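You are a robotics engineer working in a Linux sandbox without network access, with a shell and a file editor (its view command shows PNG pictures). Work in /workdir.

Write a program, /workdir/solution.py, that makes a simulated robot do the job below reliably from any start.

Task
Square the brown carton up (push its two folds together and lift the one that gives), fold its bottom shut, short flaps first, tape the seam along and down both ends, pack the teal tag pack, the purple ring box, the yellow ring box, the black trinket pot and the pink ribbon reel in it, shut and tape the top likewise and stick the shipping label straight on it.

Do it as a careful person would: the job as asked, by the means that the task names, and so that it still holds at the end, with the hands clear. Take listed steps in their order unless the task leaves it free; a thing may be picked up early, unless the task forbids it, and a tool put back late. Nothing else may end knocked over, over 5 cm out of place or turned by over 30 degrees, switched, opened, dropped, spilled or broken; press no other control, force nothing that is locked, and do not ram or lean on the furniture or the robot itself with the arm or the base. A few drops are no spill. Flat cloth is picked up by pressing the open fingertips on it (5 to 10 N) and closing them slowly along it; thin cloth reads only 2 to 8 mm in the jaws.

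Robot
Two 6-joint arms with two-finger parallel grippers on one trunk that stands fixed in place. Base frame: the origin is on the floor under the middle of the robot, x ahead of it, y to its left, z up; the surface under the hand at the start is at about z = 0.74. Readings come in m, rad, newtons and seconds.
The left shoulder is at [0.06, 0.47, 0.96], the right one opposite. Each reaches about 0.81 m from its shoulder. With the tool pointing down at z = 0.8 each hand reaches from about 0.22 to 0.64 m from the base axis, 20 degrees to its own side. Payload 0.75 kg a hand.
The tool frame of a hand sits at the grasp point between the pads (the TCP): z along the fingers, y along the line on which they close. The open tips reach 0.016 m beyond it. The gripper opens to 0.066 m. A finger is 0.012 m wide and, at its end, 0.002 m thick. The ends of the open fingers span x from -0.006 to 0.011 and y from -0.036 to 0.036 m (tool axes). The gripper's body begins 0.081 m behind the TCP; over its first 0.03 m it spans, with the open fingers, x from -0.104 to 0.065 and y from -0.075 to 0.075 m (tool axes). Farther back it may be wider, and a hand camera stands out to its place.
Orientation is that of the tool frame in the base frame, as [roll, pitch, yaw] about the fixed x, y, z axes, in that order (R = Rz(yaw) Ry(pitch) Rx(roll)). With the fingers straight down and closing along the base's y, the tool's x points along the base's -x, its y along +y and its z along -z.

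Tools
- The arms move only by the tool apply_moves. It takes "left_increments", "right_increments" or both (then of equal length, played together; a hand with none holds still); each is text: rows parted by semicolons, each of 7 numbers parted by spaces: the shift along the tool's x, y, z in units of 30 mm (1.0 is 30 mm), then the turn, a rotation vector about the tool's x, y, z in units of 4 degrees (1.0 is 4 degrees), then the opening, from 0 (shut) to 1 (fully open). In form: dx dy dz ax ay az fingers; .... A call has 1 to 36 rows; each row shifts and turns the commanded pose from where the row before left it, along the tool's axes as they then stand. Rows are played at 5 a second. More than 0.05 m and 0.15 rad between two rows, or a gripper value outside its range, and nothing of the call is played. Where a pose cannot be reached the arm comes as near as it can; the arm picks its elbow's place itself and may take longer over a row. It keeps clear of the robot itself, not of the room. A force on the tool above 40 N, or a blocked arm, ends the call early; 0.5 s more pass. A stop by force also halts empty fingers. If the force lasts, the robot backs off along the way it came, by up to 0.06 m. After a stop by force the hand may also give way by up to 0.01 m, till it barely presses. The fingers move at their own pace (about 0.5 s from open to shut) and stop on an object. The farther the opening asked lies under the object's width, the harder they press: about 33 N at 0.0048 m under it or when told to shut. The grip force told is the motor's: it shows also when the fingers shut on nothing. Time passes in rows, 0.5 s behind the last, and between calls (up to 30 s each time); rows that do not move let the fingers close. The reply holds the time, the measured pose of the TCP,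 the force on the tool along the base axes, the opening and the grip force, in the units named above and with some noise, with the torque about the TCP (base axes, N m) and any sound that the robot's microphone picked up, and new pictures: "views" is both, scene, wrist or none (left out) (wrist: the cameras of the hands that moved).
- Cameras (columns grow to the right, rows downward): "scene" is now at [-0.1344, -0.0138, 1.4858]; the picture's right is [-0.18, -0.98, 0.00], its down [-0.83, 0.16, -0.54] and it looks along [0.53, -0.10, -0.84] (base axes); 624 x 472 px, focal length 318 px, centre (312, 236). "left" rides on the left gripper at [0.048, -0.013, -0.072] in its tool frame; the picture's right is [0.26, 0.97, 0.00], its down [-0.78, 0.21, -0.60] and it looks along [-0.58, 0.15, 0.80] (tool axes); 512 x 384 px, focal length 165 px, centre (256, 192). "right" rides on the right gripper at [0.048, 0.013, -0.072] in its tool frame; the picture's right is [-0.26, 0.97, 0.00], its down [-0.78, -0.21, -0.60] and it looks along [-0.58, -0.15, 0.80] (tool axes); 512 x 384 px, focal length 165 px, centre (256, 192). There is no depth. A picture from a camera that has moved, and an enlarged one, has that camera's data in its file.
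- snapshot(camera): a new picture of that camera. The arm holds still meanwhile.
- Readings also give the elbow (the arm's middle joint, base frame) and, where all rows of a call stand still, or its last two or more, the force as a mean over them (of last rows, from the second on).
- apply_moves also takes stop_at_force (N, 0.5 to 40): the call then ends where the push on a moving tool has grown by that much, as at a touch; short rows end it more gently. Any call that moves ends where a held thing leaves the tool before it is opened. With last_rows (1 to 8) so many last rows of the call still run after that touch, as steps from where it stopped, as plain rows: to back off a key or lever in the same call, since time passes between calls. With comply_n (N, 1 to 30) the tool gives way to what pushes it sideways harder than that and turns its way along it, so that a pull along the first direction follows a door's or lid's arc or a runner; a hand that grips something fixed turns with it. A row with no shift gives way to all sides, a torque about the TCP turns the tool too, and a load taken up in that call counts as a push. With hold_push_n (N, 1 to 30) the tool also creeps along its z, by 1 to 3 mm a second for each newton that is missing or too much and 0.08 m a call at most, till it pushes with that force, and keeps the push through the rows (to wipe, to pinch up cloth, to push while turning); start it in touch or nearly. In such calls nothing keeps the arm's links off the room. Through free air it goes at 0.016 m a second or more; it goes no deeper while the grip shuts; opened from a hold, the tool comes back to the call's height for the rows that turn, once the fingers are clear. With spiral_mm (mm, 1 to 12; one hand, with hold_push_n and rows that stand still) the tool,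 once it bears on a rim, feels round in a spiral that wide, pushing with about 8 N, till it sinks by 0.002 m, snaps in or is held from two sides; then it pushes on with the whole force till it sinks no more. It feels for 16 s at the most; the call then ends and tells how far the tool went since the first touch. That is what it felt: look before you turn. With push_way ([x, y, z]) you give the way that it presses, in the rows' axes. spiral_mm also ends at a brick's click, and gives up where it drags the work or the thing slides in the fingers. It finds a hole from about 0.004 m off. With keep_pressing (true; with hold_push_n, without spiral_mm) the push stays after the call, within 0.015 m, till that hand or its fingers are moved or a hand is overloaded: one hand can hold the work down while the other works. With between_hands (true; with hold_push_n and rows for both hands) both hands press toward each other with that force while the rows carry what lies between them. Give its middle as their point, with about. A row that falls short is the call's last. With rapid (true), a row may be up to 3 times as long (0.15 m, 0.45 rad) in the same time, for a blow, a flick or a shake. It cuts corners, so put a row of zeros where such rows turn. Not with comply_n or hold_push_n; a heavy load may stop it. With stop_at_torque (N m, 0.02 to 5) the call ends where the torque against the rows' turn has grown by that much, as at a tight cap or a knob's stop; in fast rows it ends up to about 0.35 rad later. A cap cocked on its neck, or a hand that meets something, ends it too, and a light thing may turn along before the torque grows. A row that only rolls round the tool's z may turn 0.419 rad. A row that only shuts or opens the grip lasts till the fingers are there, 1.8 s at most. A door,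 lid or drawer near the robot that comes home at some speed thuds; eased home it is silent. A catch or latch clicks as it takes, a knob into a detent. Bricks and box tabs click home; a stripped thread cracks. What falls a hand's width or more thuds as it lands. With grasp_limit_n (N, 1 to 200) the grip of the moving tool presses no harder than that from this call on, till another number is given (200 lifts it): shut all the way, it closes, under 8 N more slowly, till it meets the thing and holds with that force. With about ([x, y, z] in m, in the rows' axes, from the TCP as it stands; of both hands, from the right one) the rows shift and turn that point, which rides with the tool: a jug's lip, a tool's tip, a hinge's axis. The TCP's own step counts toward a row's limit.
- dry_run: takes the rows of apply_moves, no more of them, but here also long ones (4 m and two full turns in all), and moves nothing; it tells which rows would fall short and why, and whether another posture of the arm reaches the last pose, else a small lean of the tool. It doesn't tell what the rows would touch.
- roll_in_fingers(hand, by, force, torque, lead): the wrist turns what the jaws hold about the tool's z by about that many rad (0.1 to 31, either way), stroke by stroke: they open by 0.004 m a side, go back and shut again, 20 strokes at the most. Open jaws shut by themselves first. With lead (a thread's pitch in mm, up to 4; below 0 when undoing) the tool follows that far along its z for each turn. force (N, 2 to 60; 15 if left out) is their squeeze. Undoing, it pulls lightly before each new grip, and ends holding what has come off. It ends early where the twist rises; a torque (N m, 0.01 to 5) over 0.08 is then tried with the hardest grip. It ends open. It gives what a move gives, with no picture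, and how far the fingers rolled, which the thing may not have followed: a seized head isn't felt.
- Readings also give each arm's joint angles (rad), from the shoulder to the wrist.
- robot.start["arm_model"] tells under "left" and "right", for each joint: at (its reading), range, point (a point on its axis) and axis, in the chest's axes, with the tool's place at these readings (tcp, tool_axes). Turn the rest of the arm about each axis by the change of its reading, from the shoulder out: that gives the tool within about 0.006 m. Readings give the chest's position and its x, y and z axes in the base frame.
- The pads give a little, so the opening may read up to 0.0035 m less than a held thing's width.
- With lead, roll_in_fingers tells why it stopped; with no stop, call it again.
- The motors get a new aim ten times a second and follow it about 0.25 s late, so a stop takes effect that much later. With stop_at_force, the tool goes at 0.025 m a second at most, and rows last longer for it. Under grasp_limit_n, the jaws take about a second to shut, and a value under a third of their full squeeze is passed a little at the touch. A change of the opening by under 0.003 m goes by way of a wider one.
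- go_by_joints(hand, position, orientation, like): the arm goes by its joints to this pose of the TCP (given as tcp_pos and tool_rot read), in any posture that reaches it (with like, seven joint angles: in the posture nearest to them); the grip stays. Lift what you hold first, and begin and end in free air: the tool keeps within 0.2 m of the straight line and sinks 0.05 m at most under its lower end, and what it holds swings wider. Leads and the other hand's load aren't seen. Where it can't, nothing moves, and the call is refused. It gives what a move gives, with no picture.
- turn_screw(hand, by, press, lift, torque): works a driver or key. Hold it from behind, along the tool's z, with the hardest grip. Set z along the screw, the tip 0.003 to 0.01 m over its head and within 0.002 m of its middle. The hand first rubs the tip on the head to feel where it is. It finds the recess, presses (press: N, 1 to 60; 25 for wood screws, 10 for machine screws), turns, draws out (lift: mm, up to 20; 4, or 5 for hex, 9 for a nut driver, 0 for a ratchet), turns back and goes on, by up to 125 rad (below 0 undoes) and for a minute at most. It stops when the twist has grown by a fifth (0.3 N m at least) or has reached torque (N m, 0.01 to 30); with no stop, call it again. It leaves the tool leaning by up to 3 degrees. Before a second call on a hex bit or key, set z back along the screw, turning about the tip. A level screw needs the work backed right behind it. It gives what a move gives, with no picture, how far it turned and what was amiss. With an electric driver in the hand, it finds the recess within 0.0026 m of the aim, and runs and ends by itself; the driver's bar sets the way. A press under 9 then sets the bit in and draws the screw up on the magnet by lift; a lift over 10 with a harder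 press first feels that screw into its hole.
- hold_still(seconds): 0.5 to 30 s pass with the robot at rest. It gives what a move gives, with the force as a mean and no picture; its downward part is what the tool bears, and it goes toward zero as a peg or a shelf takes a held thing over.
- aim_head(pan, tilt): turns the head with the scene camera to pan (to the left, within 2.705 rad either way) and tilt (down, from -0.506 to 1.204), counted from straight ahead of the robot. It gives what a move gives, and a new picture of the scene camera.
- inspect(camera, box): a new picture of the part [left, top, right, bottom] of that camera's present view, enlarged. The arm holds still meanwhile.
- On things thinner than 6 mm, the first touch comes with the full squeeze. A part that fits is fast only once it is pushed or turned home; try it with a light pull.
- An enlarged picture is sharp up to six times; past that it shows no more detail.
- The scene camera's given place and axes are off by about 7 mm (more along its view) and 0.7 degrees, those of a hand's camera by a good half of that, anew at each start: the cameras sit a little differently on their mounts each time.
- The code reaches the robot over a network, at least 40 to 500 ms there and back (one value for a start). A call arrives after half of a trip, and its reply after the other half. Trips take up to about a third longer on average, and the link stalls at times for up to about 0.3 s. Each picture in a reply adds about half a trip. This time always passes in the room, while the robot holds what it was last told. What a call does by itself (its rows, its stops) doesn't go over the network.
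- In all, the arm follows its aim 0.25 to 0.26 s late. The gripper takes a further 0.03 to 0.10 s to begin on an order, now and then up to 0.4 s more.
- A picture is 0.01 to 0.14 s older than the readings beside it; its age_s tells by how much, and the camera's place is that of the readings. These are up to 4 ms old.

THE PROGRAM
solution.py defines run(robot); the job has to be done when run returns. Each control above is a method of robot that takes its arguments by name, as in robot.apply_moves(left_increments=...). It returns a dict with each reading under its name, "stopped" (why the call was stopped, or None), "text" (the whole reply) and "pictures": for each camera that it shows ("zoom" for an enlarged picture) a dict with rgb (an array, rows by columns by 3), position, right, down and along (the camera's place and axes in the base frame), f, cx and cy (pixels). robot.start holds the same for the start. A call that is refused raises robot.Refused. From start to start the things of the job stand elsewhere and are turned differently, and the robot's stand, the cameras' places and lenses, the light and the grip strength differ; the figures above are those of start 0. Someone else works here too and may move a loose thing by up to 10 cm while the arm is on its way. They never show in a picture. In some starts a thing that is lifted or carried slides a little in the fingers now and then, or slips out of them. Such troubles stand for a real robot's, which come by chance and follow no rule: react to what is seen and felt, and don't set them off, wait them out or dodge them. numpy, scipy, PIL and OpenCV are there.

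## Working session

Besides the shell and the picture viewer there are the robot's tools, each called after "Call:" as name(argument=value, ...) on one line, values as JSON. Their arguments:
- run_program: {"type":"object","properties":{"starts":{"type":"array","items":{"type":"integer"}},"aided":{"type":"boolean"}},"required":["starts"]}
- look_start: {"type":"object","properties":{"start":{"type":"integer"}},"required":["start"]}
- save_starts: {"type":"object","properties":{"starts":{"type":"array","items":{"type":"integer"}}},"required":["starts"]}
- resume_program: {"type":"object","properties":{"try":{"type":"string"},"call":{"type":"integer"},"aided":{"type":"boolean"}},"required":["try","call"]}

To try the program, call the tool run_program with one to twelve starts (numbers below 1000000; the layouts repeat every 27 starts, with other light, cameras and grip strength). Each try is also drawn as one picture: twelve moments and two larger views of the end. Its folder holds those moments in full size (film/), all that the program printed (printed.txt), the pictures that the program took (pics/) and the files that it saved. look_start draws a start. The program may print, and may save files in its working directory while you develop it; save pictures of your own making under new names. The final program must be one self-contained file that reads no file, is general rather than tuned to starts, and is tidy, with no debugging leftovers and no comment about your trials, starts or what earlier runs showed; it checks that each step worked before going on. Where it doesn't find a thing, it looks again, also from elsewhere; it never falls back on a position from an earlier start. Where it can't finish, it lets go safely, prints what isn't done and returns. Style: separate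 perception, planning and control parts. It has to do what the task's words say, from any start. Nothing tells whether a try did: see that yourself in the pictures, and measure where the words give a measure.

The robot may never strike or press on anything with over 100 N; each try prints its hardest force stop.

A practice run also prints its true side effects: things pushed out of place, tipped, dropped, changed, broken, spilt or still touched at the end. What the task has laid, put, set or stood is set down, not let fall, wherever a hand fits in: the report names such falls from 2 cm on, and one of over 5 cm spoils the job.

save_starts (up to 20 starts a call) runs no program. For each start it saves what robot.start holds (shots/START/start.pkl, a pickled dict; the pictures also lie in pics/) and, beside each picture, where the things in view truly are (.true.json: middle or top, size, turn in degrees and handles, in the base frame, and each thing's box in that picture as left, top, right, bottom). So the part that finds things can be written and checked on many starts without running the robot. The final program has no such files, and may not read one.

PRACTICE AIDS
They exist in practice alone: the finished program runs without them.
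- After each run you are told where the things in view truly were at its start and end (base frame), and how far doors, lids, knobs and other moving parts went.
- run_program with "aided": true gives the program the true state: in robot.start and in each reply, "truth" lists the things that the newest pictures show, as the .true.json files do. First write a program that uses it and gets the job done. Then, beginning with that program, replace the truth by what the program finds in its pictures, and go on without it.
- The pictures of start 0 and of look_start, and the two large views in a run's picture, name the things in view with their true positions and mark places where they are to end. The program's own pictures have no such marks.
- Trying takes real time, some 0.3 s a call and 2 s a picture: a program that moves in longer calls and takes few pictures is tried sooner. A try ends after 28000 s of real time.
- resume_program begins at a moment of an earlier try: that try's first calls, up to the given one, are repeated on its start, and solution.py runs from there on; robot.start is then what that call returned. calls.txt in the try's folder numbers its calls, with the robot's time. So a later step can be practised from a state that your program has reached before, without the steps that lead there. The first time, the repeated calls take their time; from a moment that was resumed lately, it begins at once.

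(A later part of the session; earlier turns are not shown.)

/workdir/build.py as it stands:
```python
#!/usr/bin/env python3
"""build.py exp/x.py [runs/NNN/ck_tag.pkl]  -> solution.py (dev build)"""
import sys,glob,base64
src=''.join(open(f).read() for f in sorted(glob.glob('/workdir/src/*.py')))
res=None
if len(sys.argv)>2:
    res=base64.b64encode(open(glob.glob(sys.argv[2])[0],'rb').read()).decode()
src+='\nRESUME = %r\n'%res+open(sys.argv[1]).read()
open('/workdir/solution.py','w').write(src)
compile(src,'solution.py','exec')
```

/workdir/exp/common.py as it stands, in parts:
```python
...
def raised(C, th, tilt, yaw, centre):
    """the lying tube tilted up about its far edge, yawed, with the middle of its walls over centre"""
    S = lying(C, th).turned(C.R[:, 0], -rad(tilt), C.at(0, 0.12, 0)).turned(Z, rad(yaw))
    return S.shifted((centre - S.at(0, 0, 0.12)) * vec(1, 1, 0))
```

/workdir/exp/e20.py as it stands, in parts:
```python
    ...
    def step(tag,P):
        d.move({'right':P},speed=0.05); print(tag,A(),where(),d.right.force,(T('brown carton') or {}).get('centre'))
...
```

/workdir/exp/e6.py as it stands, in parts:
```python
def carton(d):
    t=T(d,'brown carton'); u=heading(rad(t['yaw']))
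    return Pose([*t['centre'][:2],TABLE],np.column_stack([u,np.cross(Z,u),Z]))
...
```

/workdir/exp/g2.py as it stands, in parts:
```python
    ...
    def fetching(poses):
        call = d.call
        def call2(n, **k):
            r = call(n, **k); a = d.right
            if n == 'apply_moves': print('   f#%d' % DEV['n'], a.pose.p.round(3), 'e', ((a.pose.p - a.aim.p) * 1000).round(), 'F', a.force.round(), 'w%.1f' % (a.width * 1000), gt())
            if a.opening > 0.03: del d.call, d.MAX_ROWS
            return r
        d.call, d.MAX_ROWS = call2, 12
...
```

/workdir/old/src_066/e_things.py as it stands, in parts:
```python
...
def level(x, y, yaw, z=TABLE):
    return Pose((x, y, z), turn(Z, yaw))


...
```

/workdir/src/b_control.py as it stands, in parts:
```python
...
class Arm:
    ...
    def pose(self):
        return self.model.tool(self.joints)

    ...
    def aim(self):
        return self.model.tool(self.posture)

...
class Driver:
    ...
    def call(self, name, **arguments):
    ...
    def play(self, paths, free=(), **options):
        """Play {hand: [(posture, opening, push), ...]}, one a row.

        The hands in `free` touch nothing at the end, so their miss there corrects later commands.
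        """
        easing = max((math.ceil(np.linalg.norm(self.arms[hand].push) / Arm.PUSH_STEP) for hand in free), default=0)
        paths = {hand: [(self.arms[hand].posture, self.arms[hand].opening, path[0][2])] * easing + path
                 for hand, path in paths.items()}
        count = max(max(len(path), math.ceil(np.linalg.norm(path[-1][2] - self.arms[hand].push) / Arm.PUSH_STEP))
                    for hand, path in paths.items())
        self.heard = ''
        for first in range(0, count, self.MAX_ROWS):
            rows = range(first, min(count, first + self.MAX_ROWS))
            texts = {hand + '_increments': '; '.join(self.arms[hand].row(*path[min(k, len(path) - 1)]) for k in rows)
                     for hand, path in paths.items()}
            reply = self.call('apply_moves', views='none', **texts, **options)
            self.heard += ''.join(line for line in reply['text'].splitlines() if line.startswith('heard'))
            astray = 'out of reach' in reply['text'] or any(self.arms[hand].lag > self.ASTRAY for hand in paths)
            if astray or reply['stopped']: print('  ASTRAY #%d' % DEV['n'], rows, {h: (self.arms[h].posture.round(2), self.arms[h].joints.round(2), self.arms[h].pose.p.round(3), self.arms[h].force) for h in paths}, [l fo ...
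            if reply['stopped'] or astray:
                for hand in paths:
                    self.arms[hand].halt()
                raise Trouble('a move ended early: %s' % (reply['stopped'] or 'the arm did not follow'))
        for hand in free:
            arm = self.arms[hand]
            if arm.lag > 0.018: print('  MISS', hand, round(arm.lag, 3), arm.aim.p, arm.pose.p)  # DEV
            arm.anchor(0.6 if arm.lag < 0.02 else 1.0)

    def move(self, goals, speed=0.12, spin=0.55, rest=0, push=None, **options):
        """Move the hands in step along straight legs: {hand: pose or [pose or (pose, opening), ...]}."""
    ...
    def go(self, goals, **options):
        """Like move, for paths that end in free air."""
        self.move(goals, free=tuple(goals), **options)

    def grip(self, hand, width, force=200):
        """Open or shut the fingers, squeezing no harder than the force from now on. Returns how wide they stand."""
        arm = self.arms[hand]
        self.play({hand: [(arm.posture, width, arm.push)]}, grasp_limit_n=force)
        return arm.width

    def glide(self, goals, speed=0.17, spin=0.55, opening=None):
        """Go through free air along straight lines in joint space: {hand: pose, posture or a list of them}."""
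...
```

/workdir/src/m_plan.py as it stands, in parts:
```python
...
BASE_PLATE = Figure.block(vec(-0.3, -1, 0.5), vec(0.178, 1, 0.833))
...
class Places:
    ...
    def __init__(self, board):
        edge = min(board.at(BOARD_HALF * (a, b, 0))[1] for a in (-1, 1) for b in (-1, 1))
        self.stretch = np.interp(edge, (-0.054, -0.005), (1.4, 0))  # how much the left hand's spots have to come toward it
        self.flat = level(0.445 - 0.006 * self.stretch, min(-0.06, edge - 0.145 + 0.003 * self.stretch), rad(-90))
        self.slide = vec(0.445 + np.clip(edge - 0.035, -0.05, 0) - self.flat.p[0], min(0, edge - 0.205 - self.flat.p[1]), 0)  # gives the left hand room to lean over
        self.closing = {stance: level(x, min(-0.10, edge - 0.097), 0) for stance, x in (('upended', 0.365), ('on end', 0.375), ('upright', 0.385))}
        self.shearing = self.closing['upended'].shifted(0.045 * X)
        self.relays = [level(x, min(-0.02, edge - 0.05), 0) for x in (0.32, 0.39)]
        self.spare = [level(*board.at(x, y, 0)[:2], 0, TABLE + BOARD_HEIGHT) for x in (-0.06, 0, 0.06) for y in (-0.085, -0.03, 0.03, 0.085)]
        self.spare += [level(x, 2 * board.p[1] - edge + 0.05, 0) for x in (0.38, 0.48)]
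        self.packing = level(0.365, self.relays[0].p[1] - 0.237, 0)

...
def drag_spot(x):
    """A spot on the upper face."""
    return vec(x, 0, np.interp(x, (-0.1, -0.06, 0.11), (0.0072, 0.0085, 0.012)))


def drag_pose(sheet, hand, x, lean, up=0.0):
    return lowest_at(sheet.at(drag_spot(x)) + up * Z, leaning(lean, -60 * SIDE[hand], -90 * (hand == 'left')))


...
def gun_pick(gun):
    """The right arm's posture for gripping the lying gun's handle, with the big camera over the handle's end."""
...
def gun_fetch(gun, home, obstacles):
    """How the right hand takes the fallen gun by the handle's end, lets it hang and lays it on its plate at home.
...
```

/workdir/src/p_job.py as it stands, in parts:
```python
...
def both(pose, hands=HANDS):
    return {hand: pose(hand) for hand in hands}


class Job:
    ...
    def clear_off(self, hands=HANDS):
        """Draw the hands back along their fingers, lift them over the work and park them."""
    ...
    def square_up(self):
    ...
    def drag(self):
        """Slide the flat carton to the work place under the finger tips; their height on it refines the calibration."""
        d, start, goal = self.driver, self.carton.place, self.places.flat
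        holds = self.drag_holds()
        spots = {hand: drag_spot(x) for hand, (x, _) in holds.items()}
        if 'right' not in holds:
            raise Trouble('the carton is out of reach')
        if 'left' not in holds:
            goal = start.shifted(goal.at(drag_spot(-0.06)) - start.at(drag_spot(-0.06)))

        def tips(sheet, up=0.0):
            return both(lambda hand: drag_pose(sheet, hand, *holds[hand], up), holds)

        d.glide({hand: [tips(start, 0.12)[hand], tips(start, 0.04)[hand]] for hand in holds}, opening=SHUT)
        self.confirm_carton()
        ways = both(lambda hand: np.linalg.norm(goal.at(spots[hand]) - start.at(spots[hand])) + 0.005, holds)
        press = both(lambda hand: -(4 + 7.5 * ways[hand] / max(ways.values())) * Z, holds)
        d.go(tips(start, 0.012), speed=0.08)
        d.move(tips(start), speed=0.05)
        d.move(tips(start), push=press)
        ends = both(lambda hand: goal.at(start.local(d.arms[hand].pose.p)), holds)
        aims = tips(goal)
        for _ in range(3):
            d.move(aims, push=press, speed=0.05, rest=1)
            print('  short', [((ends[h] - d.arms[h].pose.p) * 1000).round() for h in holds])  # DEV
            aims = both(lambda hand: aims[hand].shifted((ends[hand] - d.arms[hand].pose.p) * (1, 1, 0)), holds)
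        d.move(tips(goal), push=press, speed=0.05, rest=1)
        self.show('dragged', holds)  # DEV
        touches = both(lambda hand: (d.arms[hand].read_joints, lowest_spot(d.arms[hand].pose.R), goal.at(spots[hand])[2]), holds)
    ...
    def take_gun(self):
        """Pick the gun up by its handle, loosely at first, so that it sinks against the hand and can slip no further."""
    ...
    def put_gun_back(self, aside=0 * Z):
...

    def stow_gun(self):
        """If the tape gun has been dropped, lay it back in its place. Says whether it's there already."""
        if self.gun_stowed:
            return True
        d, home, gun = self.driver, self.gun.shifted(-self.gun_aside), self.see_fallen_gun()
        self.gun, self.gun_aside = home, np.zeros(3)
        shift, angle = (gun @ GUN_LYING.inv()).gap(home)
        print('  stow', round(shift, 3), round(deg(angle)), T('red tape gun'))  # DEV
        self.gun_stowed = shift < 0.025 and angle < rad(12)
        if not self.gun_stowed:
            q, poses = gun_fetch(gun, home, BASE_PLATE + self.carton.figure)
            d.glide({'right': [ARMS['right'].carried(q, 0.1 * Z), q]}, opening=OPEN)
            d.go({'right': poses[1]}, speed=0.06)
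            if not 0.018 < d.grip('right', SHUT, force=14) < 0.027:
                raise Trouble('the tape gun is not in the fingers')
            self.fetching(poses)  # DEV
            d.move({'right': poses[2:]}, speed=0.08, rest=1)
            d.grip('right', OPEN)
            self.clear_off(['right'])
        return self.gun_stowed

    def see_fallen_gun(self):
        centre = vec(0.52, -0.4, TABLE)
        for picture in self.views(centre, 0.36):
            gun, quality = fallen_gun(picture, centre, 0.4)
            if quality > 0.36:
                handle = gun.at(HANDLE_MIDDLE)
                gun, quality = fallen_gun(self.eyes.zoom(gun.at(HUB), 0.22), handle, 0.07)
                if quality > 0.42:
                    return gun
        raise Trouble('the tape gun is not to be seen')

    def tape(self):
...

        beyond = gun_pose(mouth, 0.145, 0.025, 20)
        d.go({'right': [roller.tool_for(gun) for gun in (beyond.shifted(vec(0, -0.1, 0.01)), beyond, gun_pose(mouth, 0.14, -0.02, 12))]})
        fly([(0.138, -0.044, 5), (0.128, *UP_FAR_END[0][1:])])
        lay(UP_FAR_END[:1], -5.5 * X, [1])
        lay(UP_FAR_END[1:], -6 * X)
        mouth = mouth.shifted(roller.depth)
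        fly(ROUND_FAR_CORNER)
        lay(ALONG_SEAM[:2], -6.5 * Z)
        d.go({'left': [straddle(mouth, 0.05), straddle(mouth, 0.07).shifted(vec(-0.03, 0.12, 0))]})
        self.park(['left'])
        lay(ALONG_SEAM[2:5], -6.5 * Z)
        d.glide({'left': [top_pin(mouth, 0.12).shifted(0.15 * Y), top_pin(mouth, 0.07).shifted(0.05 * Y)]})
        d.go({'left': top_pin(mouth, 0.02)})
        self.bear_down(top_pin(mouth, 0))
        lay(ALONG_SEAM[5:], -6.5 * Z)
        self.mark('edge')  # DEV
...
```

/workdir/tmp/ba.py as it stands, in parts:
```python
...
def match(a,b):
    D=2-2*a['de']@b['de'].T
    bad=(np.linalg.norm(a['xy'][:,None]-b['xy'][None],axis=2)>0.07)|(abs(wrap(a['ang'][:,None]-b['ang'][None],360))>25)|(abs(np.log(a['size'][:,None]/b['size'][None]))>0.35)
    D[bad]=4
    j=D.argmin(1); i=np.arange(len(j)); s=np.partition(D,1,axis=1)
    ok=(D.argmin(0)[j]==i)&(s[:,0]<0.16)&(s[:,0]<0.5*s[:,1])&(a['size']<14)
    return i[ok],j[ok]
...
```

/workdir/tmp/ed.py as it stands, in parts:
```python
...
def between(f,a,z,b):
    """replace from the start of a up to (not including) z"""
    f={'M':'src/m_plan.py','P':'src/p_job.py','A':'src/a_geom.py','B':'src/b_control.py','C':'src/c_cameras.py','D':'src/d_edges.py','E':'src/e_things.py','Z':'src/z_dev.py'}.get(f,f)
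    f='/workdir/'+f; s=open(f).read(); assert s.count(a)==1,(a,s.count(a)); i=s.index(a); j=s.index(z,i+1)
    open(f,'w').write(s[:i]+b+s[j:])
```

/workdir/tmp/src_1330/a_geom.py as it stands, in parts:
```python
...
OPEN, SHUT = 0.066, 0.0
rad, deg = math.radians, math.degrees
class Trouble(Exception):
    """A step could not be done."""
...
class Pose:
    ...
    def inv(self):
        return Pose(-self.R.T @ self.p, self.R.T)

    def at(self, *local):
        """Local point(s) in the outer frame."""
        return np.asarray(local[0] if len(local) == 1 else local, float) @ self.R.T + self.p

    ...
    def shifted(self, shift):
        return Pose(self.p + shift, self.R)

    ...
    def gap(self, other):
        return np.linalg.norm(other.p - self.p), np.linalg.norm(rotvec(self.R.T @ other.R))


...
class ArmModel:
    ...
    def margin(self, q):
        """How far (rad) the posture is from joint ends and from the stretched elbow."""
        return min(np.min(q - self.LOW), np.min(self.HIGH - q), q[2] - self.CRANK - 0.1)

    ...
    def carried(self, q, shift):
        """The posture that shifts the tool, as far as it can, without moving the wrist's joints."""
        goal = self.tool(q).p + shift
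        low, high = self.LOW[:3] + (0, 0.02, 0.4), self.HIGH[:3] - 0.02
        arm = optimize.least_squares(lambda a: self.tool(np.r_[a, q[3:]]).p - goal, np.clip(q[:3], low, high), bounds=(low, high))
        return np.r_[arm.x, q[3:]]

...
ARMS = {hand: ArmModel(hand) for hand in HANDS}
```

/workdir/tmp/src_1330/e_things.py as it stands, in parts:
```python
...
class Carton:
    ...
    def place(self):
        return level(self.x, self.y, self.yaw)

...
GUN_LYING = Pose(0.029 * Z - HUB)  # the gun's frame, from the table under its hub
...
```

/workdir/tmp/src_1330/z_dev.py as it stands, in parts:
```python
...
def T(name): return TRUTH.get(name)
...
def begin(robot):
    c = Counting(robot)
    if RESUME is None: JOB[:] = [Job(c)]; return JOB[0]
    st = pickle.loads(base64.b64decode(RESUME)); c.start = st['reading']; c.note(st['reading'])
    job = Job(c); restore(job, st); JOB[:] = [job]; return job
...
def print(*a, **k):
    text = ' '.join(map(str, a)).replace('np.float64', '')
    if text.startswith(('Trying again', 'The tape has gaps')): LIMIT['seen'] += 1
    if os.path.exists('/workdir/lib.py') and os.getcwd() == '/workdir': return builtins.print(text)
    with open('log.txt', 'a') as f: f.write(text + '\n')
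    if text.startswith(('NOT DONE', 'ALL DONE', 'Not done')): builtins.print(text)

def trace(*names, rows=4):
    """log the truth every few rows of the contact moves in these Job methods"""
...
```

```bash
cd /workdir && ./build.py exp/all.py >/dev/null && ./py <<'E'
import json,glob
for x,y in ((0.53,-0.55),(0.57,-0.49),(0.6,-0.5),(0.63,-0.52),(0.5,-0.45),(0.55,-0.6)):
    out=[]
    for yaw in (-25,-20,-15,-10,0,10,15,20,25):
        try:
            q=gun_pick(level(x,y,rad(yaw))); out.append('%d:%.2f/%.2f'%(yaw,ARMS['right'].margin(q),q[4]))
        except Trouble: out.append('%d:X'%yaw)
    print(x,y,out)
E
sed -n 296,325p runs/090_start49/log.txt | cut -c1-260; grep -n "GUN_LYING\|GUN_HELD\|HUB\|HANDLE_MIDDLE" src/e_things.py | cut -c1-200
```

```text
0.53 -0.55 ['-25:0.52/0.31', '-20:0.54/0.15', '-15:0.58/0.04', '-10:0.71/0.04', '0:0.50/0.35', '10:0.72/0.41', '15:0.70/0.45', '20:0.67/0.50', '25:0.64/0.56']
0.57 -0.49 ['-25:0.70/0.37', '-20:0.71/0.32', '-15:0.54/0.24', '-10:0.56/0.10', '0:0.67/0.10', '10:0.69/0.30', '15:0.67/0.35', '20:0.65/0.40', '25:0.63/0.46']
0.6 -0.5 ['-25:0.66/0.33', '-20:0.67/0.27', '-15:0.53/0.23', '-10:0.55/0.09', '0:0.50/0.14', '10:0.64/0.28', '15:0.62/0.34', '20:0.60/0.40', '25:0.57/0.47']
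0.63 -0.52 ['-25:0.61/0.29', '-20:0.61/0.22', '-15:0.62/0.16', '-10:0.62/0.04', '0:0.61/0.15', '10:0.58/0.28', '15:0.56/0.35', '20:0.53/0.43', '25:0.50/0.51']
0.5 -0.45 ['-25:0.54/0.49', '-20:0.51/0.46', '-15:0.50/0.39', '-10:0.51/0.20', '0:0.40/0.02', '10:0.52/0.24', '15:0.54/0.42', '20:0.58/0.44', '25:0.63/0.47']
0.55 -0.6 ['-25:0.59/0.15', '-20:0.73/0.04', '-15:0.74/0.04', '-10:0.58/0.17', '0:0.69/0.33', '10:0.65/0.43', '15:0.62/0.50', '20:0.59/0.56', '25:0.56/0.63']
  [at label] l e[-1.  0. -1.] F[-3.  2.  2.] w24.4 rw=87 rtf=90 ftf=90 fbf=90 btf=90
  [pinched] l e[-0. -2.  0.] F[ 0. -1. -2.] w0.3 rw=87 rtf=90 ftf=90 fbf=90 btf=90
   {'name': 'shipping label', 'centre': [0.638, 0.115, 0.822], 'size': [0.076, 0.114, 0.0], 'yaw': -95.0, 'tilt': 0, 'foot_top_z': [0.815, 0.828]}
  shipping [0.659 0.137 0.815] -6 q0.43 c0.10 err [130.   8.]
  [hanging] l e[-0. -0. -0.] F[-0.  3.  2.] w0.3 | r e[ 1.  1. -2.] F[-4. -3. -1.] w39.8 ftf=90 ltf=90 btf=90 rtf=90 lw=87 bw=93 rw=87 lbf=90
   {'name': 'shipping label', 'centre': [0.388, -0.074, 0.913], 'size': [0.076, 0.114, 0.0], 'yaw': -94.0, 'tilt': 34, 'foot_top_z': [0.884, 0.941]} L [ 0.3354 -0.061   0.9416]
  [laid] l e[ 1. -3.  4.] F[-3.  6.  5.] w0.3 | r e[ 2.  1. -1.] F[-1. -2. -1.] w39.8 ltf=90 ftf=90 btf=90 lw=87 lbf=90 fbf=90 rtf=90 bw=93
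   {'name': 'shipping label', 'centre': [0.387, -0.078, 0.847], 'size': [0.076, 0.114, 0.0], 'yaw': -93.0, 'tilt': 0, 'foot_top_z': [0.834, 0.859]} L [ 0.3302 -0.0644  0.8606]
  [opened] l e[-0. -2. -2.] F[-0. -0. -2.] w12.2 | r e[ 0. -2. -1.] F[ 0. -2. 11.] w39.9 ftf=90 ltf=90 rtf=90 btf=90 lw=87 rw=87 fbf=90 lbf=90
   {'name': 'shipping label', 'centre': [0.386, -0.078, 0.845], 'size': [0.076, 0.114, 0.0], 'yaw': -93.0, 'tilt': 0, 'foot_top_z': [0.834, 0.855]} L [ 0.3328 -0.0633  0.8594]
  [withdrawn] l e[ 0.  0. -1.] F[ 0.  0. -3.] w12.2 | r e[ 0. -2. -2.] F[-1. -2. 11.] w39.9 ftf=90 btf=90 ltf=90 rw=87 fbf=90 bw=93 bbf=90 lw=87
   {'name': 'shipping label', 'centre': [0.383, -0.077, 0.835], 'size': [0.076, 0.114, 0.0], 'yaw': -93.0, 'tilt': 0, 'foot_top_z': [0.834, 0.837]} L [ 0.2835 -0.0579  0.9189]
  [pressed] l e[-3. -1. -3.] F[ 0. -0. -1.] w12.2 | r e[-0.  1. -1.] F[ 0.  1. 11.] w19.8 ltf=90 ftf=90 btf=90 lw=87 lbf=90 fbf=90 bw=93 bbf=90
   {'name': 'shipping label', 'centre': [0.383, -0.077, 0.835], 'size': [0.076, 0.114, 0.0], 'yaw': -93.0, 'tilt': 0, 'foot_top_z': [0.834, 0.836]} L [0.222  0.5102 1.0298]
  [pressed] l e[-3. -0. -4.] F[-0. -0.  1.] w12.2 | r e[ 2. -0. -2.] F[ 0.  0. 11.] w54.0 ftf=90 btf=90 fbf=90 ltf=90 bw=93 bbf=90 lbf=90 lw=87
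   {'name': 'shipping label', 'centre': [0.382, -0.078, 0.835], 'size': [0.076, 0.114, 0.0], 'yaw': -93.0, 'tilt': 0, 'foot_top_z': [0.835, 0.836]} L [0.2214 0.5104 1.0295]
== step 12 call 717 t 1644 
  SEE upright 0.376 -0.105 -4 sh92 fl [84 95 84 70] q0.57 | err [-6.  3.  2.] bw=93 btf=90
  shipping [ 0.378 -0.076  0.837] -3 q0.79 c0.20 err [-4.  2.]
The label lies 1 degrees askew, 1 mm from its spot.
== step 13 call 719 t 1644 
  fallen [ 0.43 -0.56  0.16  0.   -0.  ] [ 0.43 -0.56  0.16  0.   -0.  ] 62 0.53
  fallen [ 0.43 -0.56  0.16  0.   -0.  ] [ 0.43 -0.56  0.17  0.   -0.  ] 64 0.53
  fallen [ 0.43 -0.56  0.17 -0.    0.  ] [ 0.43 -0.56  0.16 -0.    0.  ] 71 0.56
  fallen [ 0.43 -0.56  0.16 -0.    0.  ] [ 0.43 -0.56  0.16 -0.    0.  ] 71 0.56
  stow 0.037 8 {'name': 'red tape gun', 'centre': [0.52, -0.534, 0.769], 'size': [0.307, 0.125, 0.058], 'yaw': 10.0, 'tilt': 0, 'foot_top_z': [0.74, 0.798], 'handles': [[0.431, -0.567, 0.769]]}
  ASTRAY #726 range(36, 72) {'right': (array([-0.13,  0.33,  2.12,  0.03,  0.59, -0.18]), array([-0.1 ,  0.31,  1.49,  0.1 ,  0.76, -0.18]), array([ 0.609, -0.51 ,  0.994]), array([-4.5, -0.6,  0.1]))} [] ['carry_on_2670', 'persist1682', 'stow_gun2210', 'move4
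Trying again, as a move ended early: stopped in row 13 (right hand): the held thing left the tool; the commanded pose is now the measured one.
== step 13 call 729 t 1682 
  fallen [ 0.67 -0.46 -1.   -0.02  3.11] [ 0.67 -0.46 -1.01 -0.04  3.11] 22 0.35
245:HUB = vec(-0.106, 0.059, 0)
246:GUN_FIGURE = (Figure.drum(HUB, 0.054, 0.024) + Figure.ring(HUB + 0.024 * Z, 0.037) + Figure.drum(0 * Z, 0.0118, 0.0245)
249:GUN_LYING = Pose(0.029 * Z - HUB)  # the gun's frame, from the table under its hub
250:GUN = Thing('tape gun', GUN_FIGURE.placed(GUN_LYING), 0.053, 0.034, 'red', 'red', 0.015, rad(50))
253:HANDLE_MIDDLE = vec(-0.24, 0.033, 0)
254:GUN_WHOLE = (GUN_FIGURE + Figure.ring(HUB - 0.024 * Z, 0.037)
256:             + Figure(panels=[(HUB + vec(-0.04, -0.04, z), 0.08 * X, 0.08 * Y) for z in (-0.024, 0.024)]))
262:        frame = level(*values[:3], TABLE + 0.029) @ Pose(R=turn(Y, values[3]) @ turn(X, values[4])) @ Pose(-HANDLE_MIDDLE)
263:        ray = picture.pose.p - frame.at(HUB)
285:GUN_FACE = (Figure.ring(HUB + 0.024 * Z, 0.054) + Figure.ring(HUB + 0.024 * Z, 0.0375) + Figure.ring(HUB + 0.029 * Z, 0.013)
287:GUN_HELD = Pose((-0.192, 0.033, -0.002), tool_axes(vec(cos(36), 0, -sin(36)), -Y)).inv()  # its usual frame in the tool's
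293:        return Pose(R=GUN_HELD.R) @ nudge(values) @ Pose(-GUN_HELD.inv().p)
```

```bash
cd /workdir && python3 - <<'E'
import sys; sys.path.insert(0,'tmp'); from ed import *
between('P','    def stow_gun(self):','    def see_fallen_gun(self):','''    def stow_gun(self):
        """If the tape gun has been dropped, lay it back in its place. Says whether it's known to be there."""
        if self.gun_stowed:
            return True
        home, gun = self.gun.shifted(-self.gun_aside), self.see_fallen_gun()
        self.gun, self.gun_aside = home, np.zeros(3)
        lying = gun @ GUN_LYING.inv()
        shift, angle = lying.gap(home)
        print('  stow', round(shift, 3), round(deg(angle)), T('red tape gun'))  # DEV
        if shift > 0.1 or angle > rad(20):
            self.fetch_gun(gun, home)
        elif shift > 0.028:
            self.gun, self.gun_aside = level(*lying.p[:2], lying.yaw), (lying.p - home.p) * (1, 1, 0)
            self.take_gun()
            self.put_gun_back()
        else:
            self.gun_stowed = True
        return self.gun_stowed

    def fetch_gun(self, gun, home):
        d, (q, poses) = self.driver, gun_fetch(gun, home, BASE_PLATE + self.carton.figure)
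        d.glide({'right': [ARMS['right'].carried(q, 0.1 * Z), q]}, opening=OPEN)
        d.go({'right': poses[1]}, speed=0.06)
        if not 0.018 < d.grip('right', SHUT, force=13) < 0.027:
            raise Trouble('the tape gun is not in the fingers')
        self.fetching(poses)  # DEV
        d.move({'right': poses[2:]}, speed=0.08, rest=1)
        d.grip('right', OPEN)
        self.clear_off(['right'])

''')
E
grep -n "def see_fallen_gun" -B3 -A3 src/p_job.py; cat tmp/ed.py; for s in 27 40; do echo == $s; awk '/== step 11/{p=1} p' runs/090_start$s/log.txt | grep -E "roll|tape s|shares" | head -24 | cut -c1-200; done
```

```text
582-        d.grip('right', OPEN)
583-        self.clear_off(['right'])
584-
585:    def see_fallen_gun(self):
586-        centre = vec(0.52, -0.4, TABLE)
587-        for picture in self.views(centre, 0.36):
588-            gun, quality = fallen_gun(picture, centre, 0.4)
def sub(f,a,b,n=1):
    f={'M':'src/m_plan.py','P':'src/p_job.py','A':'src/a_geom.py','B':'src/b_control.py','C':'src/c_cameras.py','D':'src/d_edges.py','E':'src/e_things.py','Z':'src/z_dev.py'}.get(f,f)
    f=f if f.startswith('/') else '/workdir/'+f
    s=open(f).read(); assert s.count(a)>=1,(f,a)
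    if n==1: assert s.count(a)==1,(f,a,s.count(a))
    open(f,'w').write(s.replace(a,b))
def between(f,a,z,b):
    """replace from the start of a up to (not including) z"""
    f={'M':'src/m_plan.py','P':'src/p_job.py','A':'src/a_geom.py','B':'src/b_control.py','C':'src/c_cameras.py','D':'src/d_edges.py','E':'src/e_things.py','Z':'src/z_dev.py'}.get(f,f)
    f='/workdir/'+f; s=open(f).read(); assert s.count(a)==1,(a,s.count(a)); i=s.index(a); j=s.index(z,i+1)
    open(f,'w').write(s[:i]+b+s[j:])
== 27
   roll [138 -44] l5 f[0. 0.] e[-2 -1 -1] true[-8 -1 -1] l3 give[0 0 0] trim[1 1 1] a36 q0.63 w21.6 
   roll [128 -48] l3 f[0. 0.] e[ 1 -2  0] true[-4  1  0] l1 give[0 0 0] trim[0 2 1] a36 q0.60 w21.6 
   roll [124 -48] l3 f[-5.5  0. ] e[ 5  2 -6] true[-3  3 -5] l2 give[ 8  0 -2] trim[0 1 4] a36 q0.61 w21.9 rip
   roll [124 -30] l3 f[-6.  0.] e[ 4  0 -5] true[-2  0 -5] l4 give[12  0 -2] trim[0 1 8] a36 q0.62 w22.3 snap, rip
   roll [124 -12] l3 f[-6.  0.] e[ 4 -2 -1] true[-1 -3 -1] l5 give[16 -1 -3] trim[0 2 8] a37 q0.63 w22.4 rip
   roll [133  -6] l10 f[0. 0.] e[ 2  1 -1] true[-5  0 -1] l8 give[0 0 0] trim[0 0 7] a36 q0.61 w21.9 
   roll [132  24] l17 f[0. 0.] e[0 0 2] true[-6  2  1] l15 give[0 0 0] trim[0 1 5] a36 q0.62 w21.9 
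   roll [105  23] l17 f[0. 0.] e[-1 -1  0] true[-9 -2  0] l14 give[0 0 0] trim[1 1 6] a36 q0.62 w21.9 
   roll [106  15] l16 f[ 0.  -6.5] e[-3 -2 -3] true[-9 -1 -3] l13 give[-1  0  0] trim[3 3 6] a36 q0.63 w21.9 rip
   roll [68 15] l19 f[ 0.  -6.5] e[ 3 -1 -3] true[-3  0 -4] l16 give[-1  0  0] trim[1 4 6] a36 q0.64 w21.9 rip
   roll [30 15] l24 f[ 0.  -6.5] e[ 0 -2 -3] true[-7 -2 -3] l21 give[-1  0 -1] trim[2 5 6] a36 q0.64 w21.9 rip
   roll [-8 15] l31 f[ 0.  -6.5] e[ 0  0 -2] true[-5  0 -3] l29 give[-1  0  0] trim[1 5 6] a36 q0.62 w21.9 
   roll [-8 15] l31 f[ 0.  -7.5] e[ 0 -1 -2] true[-7  0 -3] l28 give[-1  0 -1] trim[1 6 6] a36 q0.64 w21.9 
   roll [-8 15] l31 f[ 0.  -8.5] e[-1  0 -2] true[-8  0 -3] l28 give[-2  0  0] trim[2 7 6] a36 q0.63 w21.9 snap, rip
   roll [-46  15] l38 f[ 0.  -6.5] e[ 2  0 -2] true[-5  0 -4] l36 give[-1 -1 -1] trim[1 6 6] a36 q0.61 w21.9 rip
   roll [-72  15] l44 f[ 0.  -6.5] e[ 3  1 -2] true[-3  1 -4] l42 give[-1  0 -1] trim[-2  6  6] a36 q0.61 w21.9 
   roll [-72  15] l44 f[ 0.  -7.5] e[-1 -1 -2] true[-7 -2 -4] l41 give[-1  0  0] trim[-1  7  6] a36 q0.63 w21.9 
   roll [-72  15] l44 f[ 0.  -8.5] e[ 0  3 -2] true[-5  2 -3] l42 give[-1  0 -1] trim[-1  4  6] a36 q0.64 w21.9 rip
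   roll [-96  15] l49 f[ 0.  -6.5] e[ 0  0 -2] true[-5  0 -4] l47 give[-1  0 -1] trim[-1  4  6] a36 q0.63 w21.9 rip
   roll [-106   22] l51 f[0. 0.] e[2 1 5] true[-5  0  2] l50 give[0 0 0] trim[-4  4  2] a36 q0.65 w21.9 
   roll [-130   16] l54 f[0. 0.] e[2 0 3] true[-3  0  0] l54 give[0 0 0] trim[-5  4  0] a36 q0.64 w21.9 
   roll [-126  -11] l56 f[0. 0.] e[0 2 0] true[-6  1 -3] l55 give[0 0 0] trim[-5  2  0] a36 q0.65 w21.9 
   roll [-121  -12] l56 f[6. 0.] e[-2  0 -1] true[-8  0 -4] l53 give[-5 -2 -6] trim[-5  1 -4] a36 q0.63 w21.7 rip
   roll [-121  -30] l56 f[6. 0.] e[-1  1 -1] true[-7  1 -3] l53 give[-7 -1 -8] trim[-5  2 -5] a36 q0.64 w21.8 rip
== 40
   roll [138 -44] l5 f[0. 0.] e[-3  3 -3] true[-4  1 -1] l3 give[0 0 0] trim[ 1 -1  0] a35 q0.64 w21.9 
   roll [128 -48] l3 f[0. 0.] e[ 2 -2  0] true[-2 -1  2] l1 give[0 0 0] trim[ 0 -1  0] a35 q0.65 w21.9 
   roll [124 -48] l3 f[-5.5  0. ] e[ 4  1 -7] true[ 5  2 -5] l5 give[10  1 -2] trim[ 0 -1  4] a35 q0.62 w22.2 rip
   roll [124 -30] l3 f[-6.  0.] e[ 4 -1 -4] true[ 3 -2 -2] l6 give[19 -1 -4] trim[ 0 -1  6] a35 q0.63 w22.7 snap, rip
   roll [124 -12] l3 f[-6.  0.] e[ 5 -3 -1] true[ 2 -4  1] l7 give[20  0 -4] trim[0 1 6] a35 q0.64 w22.8 rip
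   roll [134  -6] l10 f[0. 0.] e[ 5  2 -3] true[ 2  1 -1] l10 give[0 0 0] trim[0 0 7] a35 q0.64 w21.7 
   roll [133  24] l17 f[0. 0.] e[-1  0  0] true[-4 -2  2] l15 give[0 0 0] trim[ 0 -1  5] a35 q0.63 w22.1 
   roll [106  23] l17 f[0. 0.] e[-1  0  1] true[-3  0  3] l15 give[0 0 0] trim[ 0 -1  5] a35 q0.65 w22.1 
   roll [107  15] l16 f[ 0.  -6.5] e[-4 -4 -5] true[-5 -5 -3] l14 give[1 0 0] trim[4 2 5] a35 q0.64 w22.1 
   roll [107  15] l16 f[ 0.  -7.5] e[ 0  2 -5] true[-1  1 -3] l15 give[-1  0 -1] trim[3 1 5] a35 q0.65 w22.1 rip
   roll [69 15] l19 f[ 0.  -6.5] e[ 1 -2 -4] true[ 0 -3 -3] l18 give[-1  1  0] trim[2 3 5] a35 q0.65 w22.1 rip
   roll [31 15] l24 f[ 0.  -6.5] e[ 1  0 -4] true[-1 -1 -3] l22 give[-1  0 -1] trim[1 2 5] a35 q0.64 w22.1 
   roll [31 15] l24 f[ 0.  -7.5] e[-2 -2 -4] true[-4 -2 -3] l22 give[-2  0 -1] trim[2 4 5] a35 q0.64 w22.1 rip
   roll [-7 15] l31 f[ 0.  -6.5] e[ 0  1 -4] true[-1  0 -3] l29 give[-1 -1 -1] trim[3 2 5] a35 q0.64 w22.1 rip
   roll [-45  15] l38 f[ 0.  -6.5] e[ 0 -1 -4] true[-2 -3 -3] l37 give[-1  0 -1] trim[2 4 5] a35 q0.66 w22.1 rip
   roll [-71  15] l44 f[ 0.  -6.5] e[ 2 -1 -4] true[ 1 -2 -4] l43 give[-1  0 -1] trim[0 4 5] a35 q0.65 w22.1 snap, rip
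   roll [-95  15] l49 f[ 0.  -6.5] e[ 3  0 -4] true[ 1  0 -4] l48 give[-1  0 -2] trim[-2  4  5] a35 q0.63 w22.1 rip
   roll [-105   22] l51 f[0. 0.] e[0 3 4] true[-3  1  2] l50 give[0 0 0] trim[-3  2  2] a35 q0.64 w22.1 
   roll [-129   16] l54 f[0. 0.] e[2 3 4] true[0 3 3] l54 give[0 0 0] trim[-5  0 -1] a35 q0.65 w22.1 
   roll [-125  -11] l56 f[0. 0.] e[ 2 -1  1] true[ 0 -3 -1] l56 give[0 0 0] trim[-6  1 -2] a35 q0.65 w22.1 
   roll [-120  -12] l56 f[6. 0.] e[-1 -1 -5] true[-3 -2 -7] l54 give[-6 -1 -7] trim[-6  1 -3] a35 q0.62 w21.7 rip
   roll [-120  -30] l56 f[6. 0.] e[-1  1  0] true[-3  0 -1] l53 give[ -8  -1 -10] trim[-6  1 -5] a35 q0.60 w22.1 rip
   roll [-120  -48] l56 f[6. 0.] e[-1  1 -1] true[-3 -2 -3] l51 give[-11   0 -12] trim[-6  0 -5] a34 q0.58 w22.5 rip, snap, rip
   roll [-120  -48] l47 f[4. 0.] e[-1 -3 -3] true[-6 -4 -5] l41 give[-13  -1 -11] trim[-6  2 -3] a35 q0.62 w22.5 
```

```bash
cd /workdir && python3 - <<'E'
import glob,re
for f in sorted(glob.glob('runs/08[2-9]_*/log.txt')+glob.glob('runs/090_*/log.txt')):
    cur=[];step=None
    for l in open(f):
        m=re.match(r'== step (\d+)',l)
        if m: step=m.group(1)
        if l.startswith('   roll'):
            m=re.search(r'f\[\s*([-\d.]+)\s+([-\d.]+)\s*\]',l); fx,fz=map(float,m.groups())
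            snd=l.split(' w')[-1][4:].strip()
            c={'':'.','rip':'r'}.get(snd,'S')
            g=re.search(r'give\[\s*([-\d]+)\s+([-\d]+)\s+([-\d]+)',l)
            if fz: cur.append(c if abs(fz)<6.6 else {'.':',','r':'R','S':'$'}[c]); gm=max(gm,abs(int(g.group(1))),abs(int(g.group(3))))
            elif fx: cur.append(c)
            else:
                if not cur: gm=0
                cur.append(' ' if c=='.' else '('+c+')')
        if 'shares' in l:
            print(f[5:-8].ljust(12),step.ljust(2),re.sub(' +',' ',''.join(cur)).ljust(40),gm,re.findall(r'[\d.]+',l)[0][:4],*[x[:4] for x in re.findall(r'[\d.]+',l)[1:]]); cur=[]
E
```

```text
082_start0   3   ...rr rrrrrrr rrrS                      1 1.0 1.0 1.0
082_start0   11  rSr rrrrrrr rrSrS                       1 1.0 1.0 1.0
082_start12  3   ...rr rrrrrrr rrrS                      2 1.0 1.0 1.0
082_start12  11  rSr .Rrrrrrr rrSrS                      5 1.0 1.0 1.0
082_start13  3   ....rr rrrrrrr r....rS                  1 1.0 1.0 1.0
082_start13  11  rSr .Rrrrrrr rrSS                       1 1.0 1.0 1.0
082_start2   3   ...rr rrrrSrr rrrS                      4 1.0 1.0 1.0
082_start2   11  .rSr .Rrrrrrr rrS.S                     4 1.0 1.0 1.0
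082_start3   3   ....rr rrrSr.,,r rrrS                   4 1.0 1.0 1.0
082_start3   11  rSr rrrrrrr rrSrS                       4 1.0 1.0 1.0
082_start4   3   ....rr rrrrrrr r....rS                  1 1.0 1.0 1.0
082_start4   11  rSr .Rrr.,Rrrr rrS.S                    2 1.0 1.0 1.0
082_start6   3   ...rr rrS.Rrrr rrrS                     2 1.0 1.0 1.0
082_start7   3   ...rr rrrrrrr rrr.S                     4 1.0 1.0 1.0
082_start7   11  rSr rrrSr.Rr rrS.S                      5 1.0 1.0 1.0
082_start8   3   ...rr rrrrSrr r.r...S                   2 1.0 1.0 1.0
082_start8   11  rSr rrrrr.RS rrSrS                      1 1.0 1.0 1.0
082_start9   3   ...rr rrrrrSr r...r.S                   3 1.0 1.0 1.0
086_start14  3   ...rr rrrSrrr rrr.S                     4 1.0 1.0 1.0
086_start14  11  rSr .Rrrrrrr rrS.S                      4 1.0 1.0 1.0
086_start15  3   ..rr rrrrr...Rr .r...rS                 4 1.0 1.0 1.0
086_start15  11  rSr .Rrrrrrr rrS.S                      1 1.0 1.0 1.0
086_start17  3   ..rr rrrrrSr .r...rS                    4 1.0 1.0 1.0
086_start17  11  .rSr rrrrrrS .rrSS                      1 1.0 1.0 1.0
086_start19  3   ..rrr rrrrrrr rrr.S                     6 1.0 1.0 1.0
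086_start19  11  rSr .Rrrrrr.r rrSrS                     4 1.0 1.0 1.0
086_start20  3   ...rr rrrrrrr .r....rS                  1 1.0 1.0 1.0
086_start20  11  rSr rrrrr.Rr .rrSS                      1 1.0 1.0 1.0
086_start21  3   ...rr rrrrrrr rrrS                      1 1.0 1.0 1.0
086_start21  11  rSr rrrrrrr r.....SS                    2 1.0 1.0 1.0
086_start22  3   ...rr rrrSrrr rrr.S                     5 1.0 1.0 1.0
086_start23  3   ...rr .RrrSrrr r....rS                  2 1.0 1.0 1.0
086_start23  11  rSr .Rrrrrrr rrSrS                      2 1.0 1.0 1.0
086_start24  3   ..rrr rrrr.$rr .r...rS                  2 0.80 1.0 1.0
086_start24  3   ....rr rrrrrrS ..rrrS                   1 1.0 1.0 1.0
086_start25  3   ....rr rrrrrrr .rrrS                    1 1.0 1.0 1.0
086_start25  11  SSr .Rrrrrrr rrS.S                      1 1.0 1.0 1.0
086_start26  3   ...rr rrrrrrr rrrS                      1 1.0 1.0 1.0
086_start26  11  rSr rrrrrrr(r) rrSS                     5 1.0 1.0 1.0
090_start18  3   .rrr .Rrrrrrr rrrS                      1 1.0 1.0 1.0
090_start18  11  SSr .Rrrrrrr rrS.S                      1 1.0 1.0 1.0
090_start27  3   ..rr rrrrrrr r.....rS                   1 1.0 1.0 1.0
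090_start27  11  rSr rrr.,$r.,Rr rrSrS                   2 0.8 1.0 1.0
090_start27  11  rSr rrrrrrr rrS.S                       2 1.0 1.0 1.0
090_start28  3   ...rr rrrrrrr rrrS                      1 1.0 1.0 1.0
090_start28  11  rSr .Rrrrrrr rrSrS                      1 1.0 1.0 1.0
090_start29  3   ...rr rrrSS.Rr rrr.S                    5 1.0 1.0 1.0
090_start29  11  rSr rrrrrrS .rrSrS                      5 1.0 1.0 1.0
090_start32  3   ..rr rrrrrrr rrr.S                      3 1.0 1.0 1.0
090_start32  11  rSr rrrrrrr rrS.S                       1 1.0 1.0 1.0
090_start33  3   ..rr rrrSr.,,,,,,,r rrrS                4 1.0 1.0 1.0
090_start33  11  rSr .Rrrrrrr rrSrS                      2 1.0 1.0 1.0
090_start36  3   ...rr rrrrrrr .r...rS                   1 1.0 1.0 1.0
090_start36  11  rSr .Rrrrrrr rrS.S                      1 1.0 1.0 1.0
090_start40  3   ....rr rrrrrrr rrrS                     1 1.0 1.0 1.0
090_start40  11  rSr .Rr.RrrSr rrS.S                     2 0.8 1.0 1.0
090_start40  11  SSr rrrrrrr rrSS                        1 1.0 1.0 1.0
090_start43  3   ...rr rrrrSrr rrrS                      2 1.0 1.0 1.0
090_start43  11  rSr rrrr.R.Rr r....SrS                  1 1.0 1.0 1.0
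090_start48  3   ...rr rrrrrSr rr....S                   5 1.0 1.0 1.0
090_start48  11  rSr rrrrrrr r....SS                     5 1.0 1.0 1.0
090_start49  3   ...rr rrrrrrr rr...S                    1 1.0 1.0 1.0
090_start49  11  rSr .RrrSrrr r....S.S                   1 1.0 1.0 1.0
090_start51  3   ...rr rrrrrrr rrrS                      6 1.0 1.0 1.0
090_start51  11  rSr .RrrSrrr .rrS.S                     5 1.0 1.0 1.0
```

```bash
cd /workdir && python3 - <<'E'
import sys; sys.path.insert(0,'tmp'); from ed import *
sub('P','-6.5 * Z','-7.6 * Z',3)
sub('B','''        for hand in free:
            arm = self.arms[hand]
            if arm.lag > 0.018''','''        if any(self.arms[hand].lag > 0.012 for hand in free):
            self.call('hold_still', seconds=0.5)
        for hand in free:
            arm = self.arms[hand]
            if arm.lag > 0.018''')
sub('M','''        self.spare += [level(x, 2 * board.p[1] - edge + 0.05, 0) for x in (0.38, 0.48)]
''','''        self.spare.append(level(0.37, 2 * board.p[1] - edge + 0.05, 0))
''')
E
cat exp/all.py; ls runs/090_start27/ck_00*; cat > exp/tr_drag.py <<'E'
def run(robot):
    trace('drag', rows=1)
    job = begin(robot)
    try: job.square_up()
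    except Trouble as t: print(t)
E
./build.py exp/tr_drag.py runs/090_start27/ck_0037.pkl
```

```text
def run(robot):
    carry_on(begin(robot), 13, troubles=5)
runs/090_start27/ck_0000.pkl
runs/090_start27/ck_0029.pkl
runs/090_start27/ck_0037.pkl
runs/090_start27/ck_0049.pkl
runs/090_start27/ck_0060.pkl
runs/090_start27/ck_0079.pkl
runs/090_start27/ck_0092.pkl
```

Call:
resume_program(try="090_start27", call=37, aided=true)

```text
start 27: the program ran to its end; ended at 61 s after 14 calls; force stops 1, the hardest at 40 N; side effects: carton back is still touched; carton left is still touched; picture: runs/091_start27/film.png
truly, at the start (base frame, m): brown carton middle [0.386, -0.152, 0.742], turned -96.0 degrees; teal tag pack middle [0.49, 0.112, 0.76], turned -90.0 degrees; brown carton inside top [0.346, -0.148, 0.818], turned -96.0 degrees; purple ring box middle [0.319, 0.162, 0.768], turned -90.0 degrees; yellow ring box middle [0.319, 0.062, 0.768], turned -90.0 degrees; black trinket pot middle [0.406, 0.162, 0.771], turned -90.0 degrees; pink ribbon reel middle [0.406, 0.062, 0.761], turned -90.0 degrees; shipping label middle [0.627, 0.111, 0.815], turned -84.0 degrees; black work board middle [0.404, 0.112, 0.744], turned -90.0 degrees; brown carton left wall middle [0.389, -0.117, 0.748], turned to 2.0 degrees (shut 90.0, open 0.0); brown carton back wall middle [0.37, -0.301, 0.751], turned to 178.0 degrees (shut 90.0, open 0.0); brown carton front bottom flap middle [0.302, -0.143, 0.742], turned to 0.0 degrees (shut 90.0, open 0.0); brown carton left bottom flap middle [0.31, -0.109, 0.748], turned to 0.0 degrees (shut 90.0, open 0.0); brown carton back bottom flap middle [0.286, -0.292, 0.751], turned to 0.0 degrees (shut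 90.0, open 0.0); brown carton front top flap middle [0.469, -0.161, 0.742], turned to 0.0 degrees (shut 90.0, open 0.0); brown carton left top flap middle [0.469, -0.126, 0.748], turned to 0.0 degrees (shut 90.0, open 0.0)
truly, at the end (base frame, m): brown carton middle [0.391, -0.151, 0.742], turned -96.0 degrees; teal tag pack middle [0.49, 0.112, 0.76], turned -90.0 degrees; brown carton inside top [0.352, -0.147, 0.818], turned -96.0 degrees; purple ring box middle [0.319, 0.162, 0.768], turned -90.0 degrees; yellow ring box middle [0.319, 0.062, 0.768], turned -90.0 degrees; black trinket pot middle [0.406, 0.162, 0.771], turned -90.0 degrees; pink ribbon reel middle [0.406, 0.062, 0.761], turned -90.0 degrees; shipping label middle [0.627, 0.111, 0.815], turned -84.0 degrees; brown carton left wall middle [0.395, -0.116, 0.748], turned to 2.0 degrees (shut 90.0, open 0.0); brown carton back wall middle [0.375, -0.3, 0.751], turned to 178.0 degrees (shut 90.0, open 0.0); brown carton left top flap middle [0.474, -0.124, 0.748], turned to 0.0 degrees (shut 90.0, open 0.0); brown carton left bottom flap middle [0.315, -0.108, 0.748], turned to 0.0 degrees (shut 90.0, open 0.0); brown carton back top flap middle [0.459, -0.309, 0.751], turned to 0.0 degrees (shut 90.0, open 0.0); brown carton back bottom flap middle [0.292, -0.291, 0.751], turned to 0.0 degrees (shut 90.0, open 0.0); brown carton front top flap middle [0.475, -0.16, 0.742], turned to 0.1 degrees (shut 90.0, open 0.0); brown carton front bottom flap middle [0.308, -0.142, 0.742], turned to 0.1 degrees (shut 90.0, open 0.0)
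truly, parts that move: brown carton left wall turns from 90 (shut) to 0 (open) degrees: 2 at the start, 2 to 2 on the way, 2 at the end; brown carton back wall turns from 90 (shut) to 0 (open) degrees: 178 at the start, 178 to 178 on the way, 178 at the end; brown carton front bottom flap turns from 90 (shut) to 0 (open) degrees: 0 at the start, 0 to 0.1 on the way, 0.1 at the end; brown carton left bottom flap turns from 90 (shut) to 0 (open) degrees: 0 at the start, 0 to 0 on the way, 0 at the end; brown carton back bottom flap turns from 90 (shut) to 0 (open) degrees: 0 at the start, 0 to 0 on the way, 0 at the end; brown carton front top flap turns from 90 (shut) to 0 (open) degrees: 0 at the start, 0 to 0.1 on the way, 0.1 at the end; brown carton left top flap turns from 90 (shut) to 0 (open) degrees: 0 at the start, 0 to 0 on the way, 0 at the end; brown carton back top flap turns from 90 (shut) to 0 (open) degrees: 0 at the start, 0 to 0 on the way, 0 at the end
```

```bash
cd /workdir && grep -v TEXT runs/091_start27/log.txt | cut -c1-330 | tail -32; grep -A3 "force on the tool passed" runs/082_start12/log.txt runs/082_start3/log.txt runs/086_start14/log.txt | grep ASTRAY | cut -c1-500
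```

```text
  SEE lying 0.387 -0.153 -97 sh3 fl [0 0 0 0] q0.66 | err [ 1. -1. -0.] bw=178
  [drag #45] l e[ 1. -1. -0.] F[-3.  6.  2.] w0.2 | r e[ 0. -1. -1.] F[2. 0. 1.] w0.0 lw=2 bw=178
        [0.386, -0.153, 0.742] -96.0 0
  [drag #46] l e[ 2. -3.  3.] F[-2.  6.  2.] w0.2 | r e[ 1. -1.  3.] F[-2. -3. 11.] w0.0 lw=2 bw=178
        [0.387, -0.153, 0.742] -96.0 0
  [drag #47] l e[ 3. -4.  3.] F[-1. -1.  5.] w0.2 | r e[ 1. -1.  2.] F[-1. -3. 14.] w0.0 lw=2 bw=178
        [0.387, -0.152, 0.742] -96.0 0
  [drag #48] l e[ 3. -4.  3.] F[-2.  3.  9.] w0.2 | r e[ 1. -1.  2.] F[-0. -2. 17.] w0.0 lw=2 bw=178
        [0.387, -0.152, 0.742] -96.0 0
  [drag #49] l e[ 3. -4.  2.] F[-1.  4. 12.] w0.2 | r e[ 2. -1.  2.] F[-1. -4. 24.] w0.0 lw=2 bw=178
        [0.387, -0.152, 0.742] -96.0 0
  [drag #50] l e[-3. -6.  3.] F[-4.  1. 13.] w0.2 | r e[-6. -3.  2.] F[-13.  -8.  31.] w0.0 lw=2 bw=178
        [0.387, -0.152, 0.742] -96.0 0
  [drag #51] l e[-6. -8.  4.] F[1. 2. 3.] w0.2 | r e[-9. -0.  4.] F[5. 4. 2.] w13.7 lw=2 bw=178
        [0.391, -0.151, 0.742] -96.0 0
  ASTRAY #51 range(1, 2) {'left': (array([-1.01,  1.03,  0.95, -0.03,  0.67,  0.06]), array([-1.02,  1.04,  0.93, -0.03,  0.68,  0.05]), array([ 0.401, -0.096,  0.77 ]), array([0.7, 1.6, 3.4])), 'right': (array([0.49, 0.43, 2.12, 0.36, 0.4 , 0.7 ]), array([0.5 , 0.4 , 2.14, 0.36, 0.41, 0.7 ]), array([ 0.383, -0.26 ,  0.772]), ar
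a move ended early: stopped in row 1 (right hand): the force on the tool passed its limit at 40 N (the readings are from after the stop); the commanded pose is now the measured one
runs/082_start12/log.txt-  ASTRAY #475 range(0, 17) {'left': (array([-0.84,  0.76,  1.4 , -1.35,  0.63,  1.79]), array([-0.74,  0.71,  1.46, -1.56,  0.72,  1.98]), array([ 0.423, -0.041,  0.895]), array([ 0.6, -0.4, -0.8]))} [] ['seal1909', 'fold1954', 'close1940', 'move425']
runs/082_start3/log.txt-  ASTRAY #519 range(0, 17) {'left': (array([-0.86,  0.75,  1.41, -1.36,  0.62,  1.8 ]), array([-0.75,  0.71,  1.48, -1.61,  0.72,  2.03]), array([ 0.418, -0.043,  0.894]), array([ 1.6, -0.2, -0.3]))} [] ['seal1909', 'fold1954', 'close1940', 'move425']
```

```bash
cd /workdir && python3 - <<'E'
import sys; sys.path.insert(0,'tmp'); from ed import *
sub('P','''        def tips(sheet, up=0.0):
            return both(lambda hand: drag_pose(sheet, hand, *holds[hand], up), holds)
''','''        raised = both(lambda hand: 0.0)

        def tips(sheet, up=0.0):
            return both(lambda hand: drag_pose(sheet, hand, *holds[hand], up + raised[hand]), holds)
''')
sub('P','''            goal = start.shifted(goal.at(drag_spot(-0.06)) - start.at(drag_spot(-0.06)))

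''','''            goal = start.shifted(goal.at(drag_spot(-0.06)) - start.at(drag_spot(-0.06)))
''')
sub('P','''        d.move(tips(start), speed=0.05)
''','''        d.move(tips(start), speed=0.05)
        raised['right'] = np.clip((d.right.pose.p - d.right.aim.p)[2], 0, 0.004)  # so near its shoulder, the arm is stiff
''')
E
./build.py exp/tr_drag.py runs/090_start27/ck_0037.pkl
```

```text
(no output)
```

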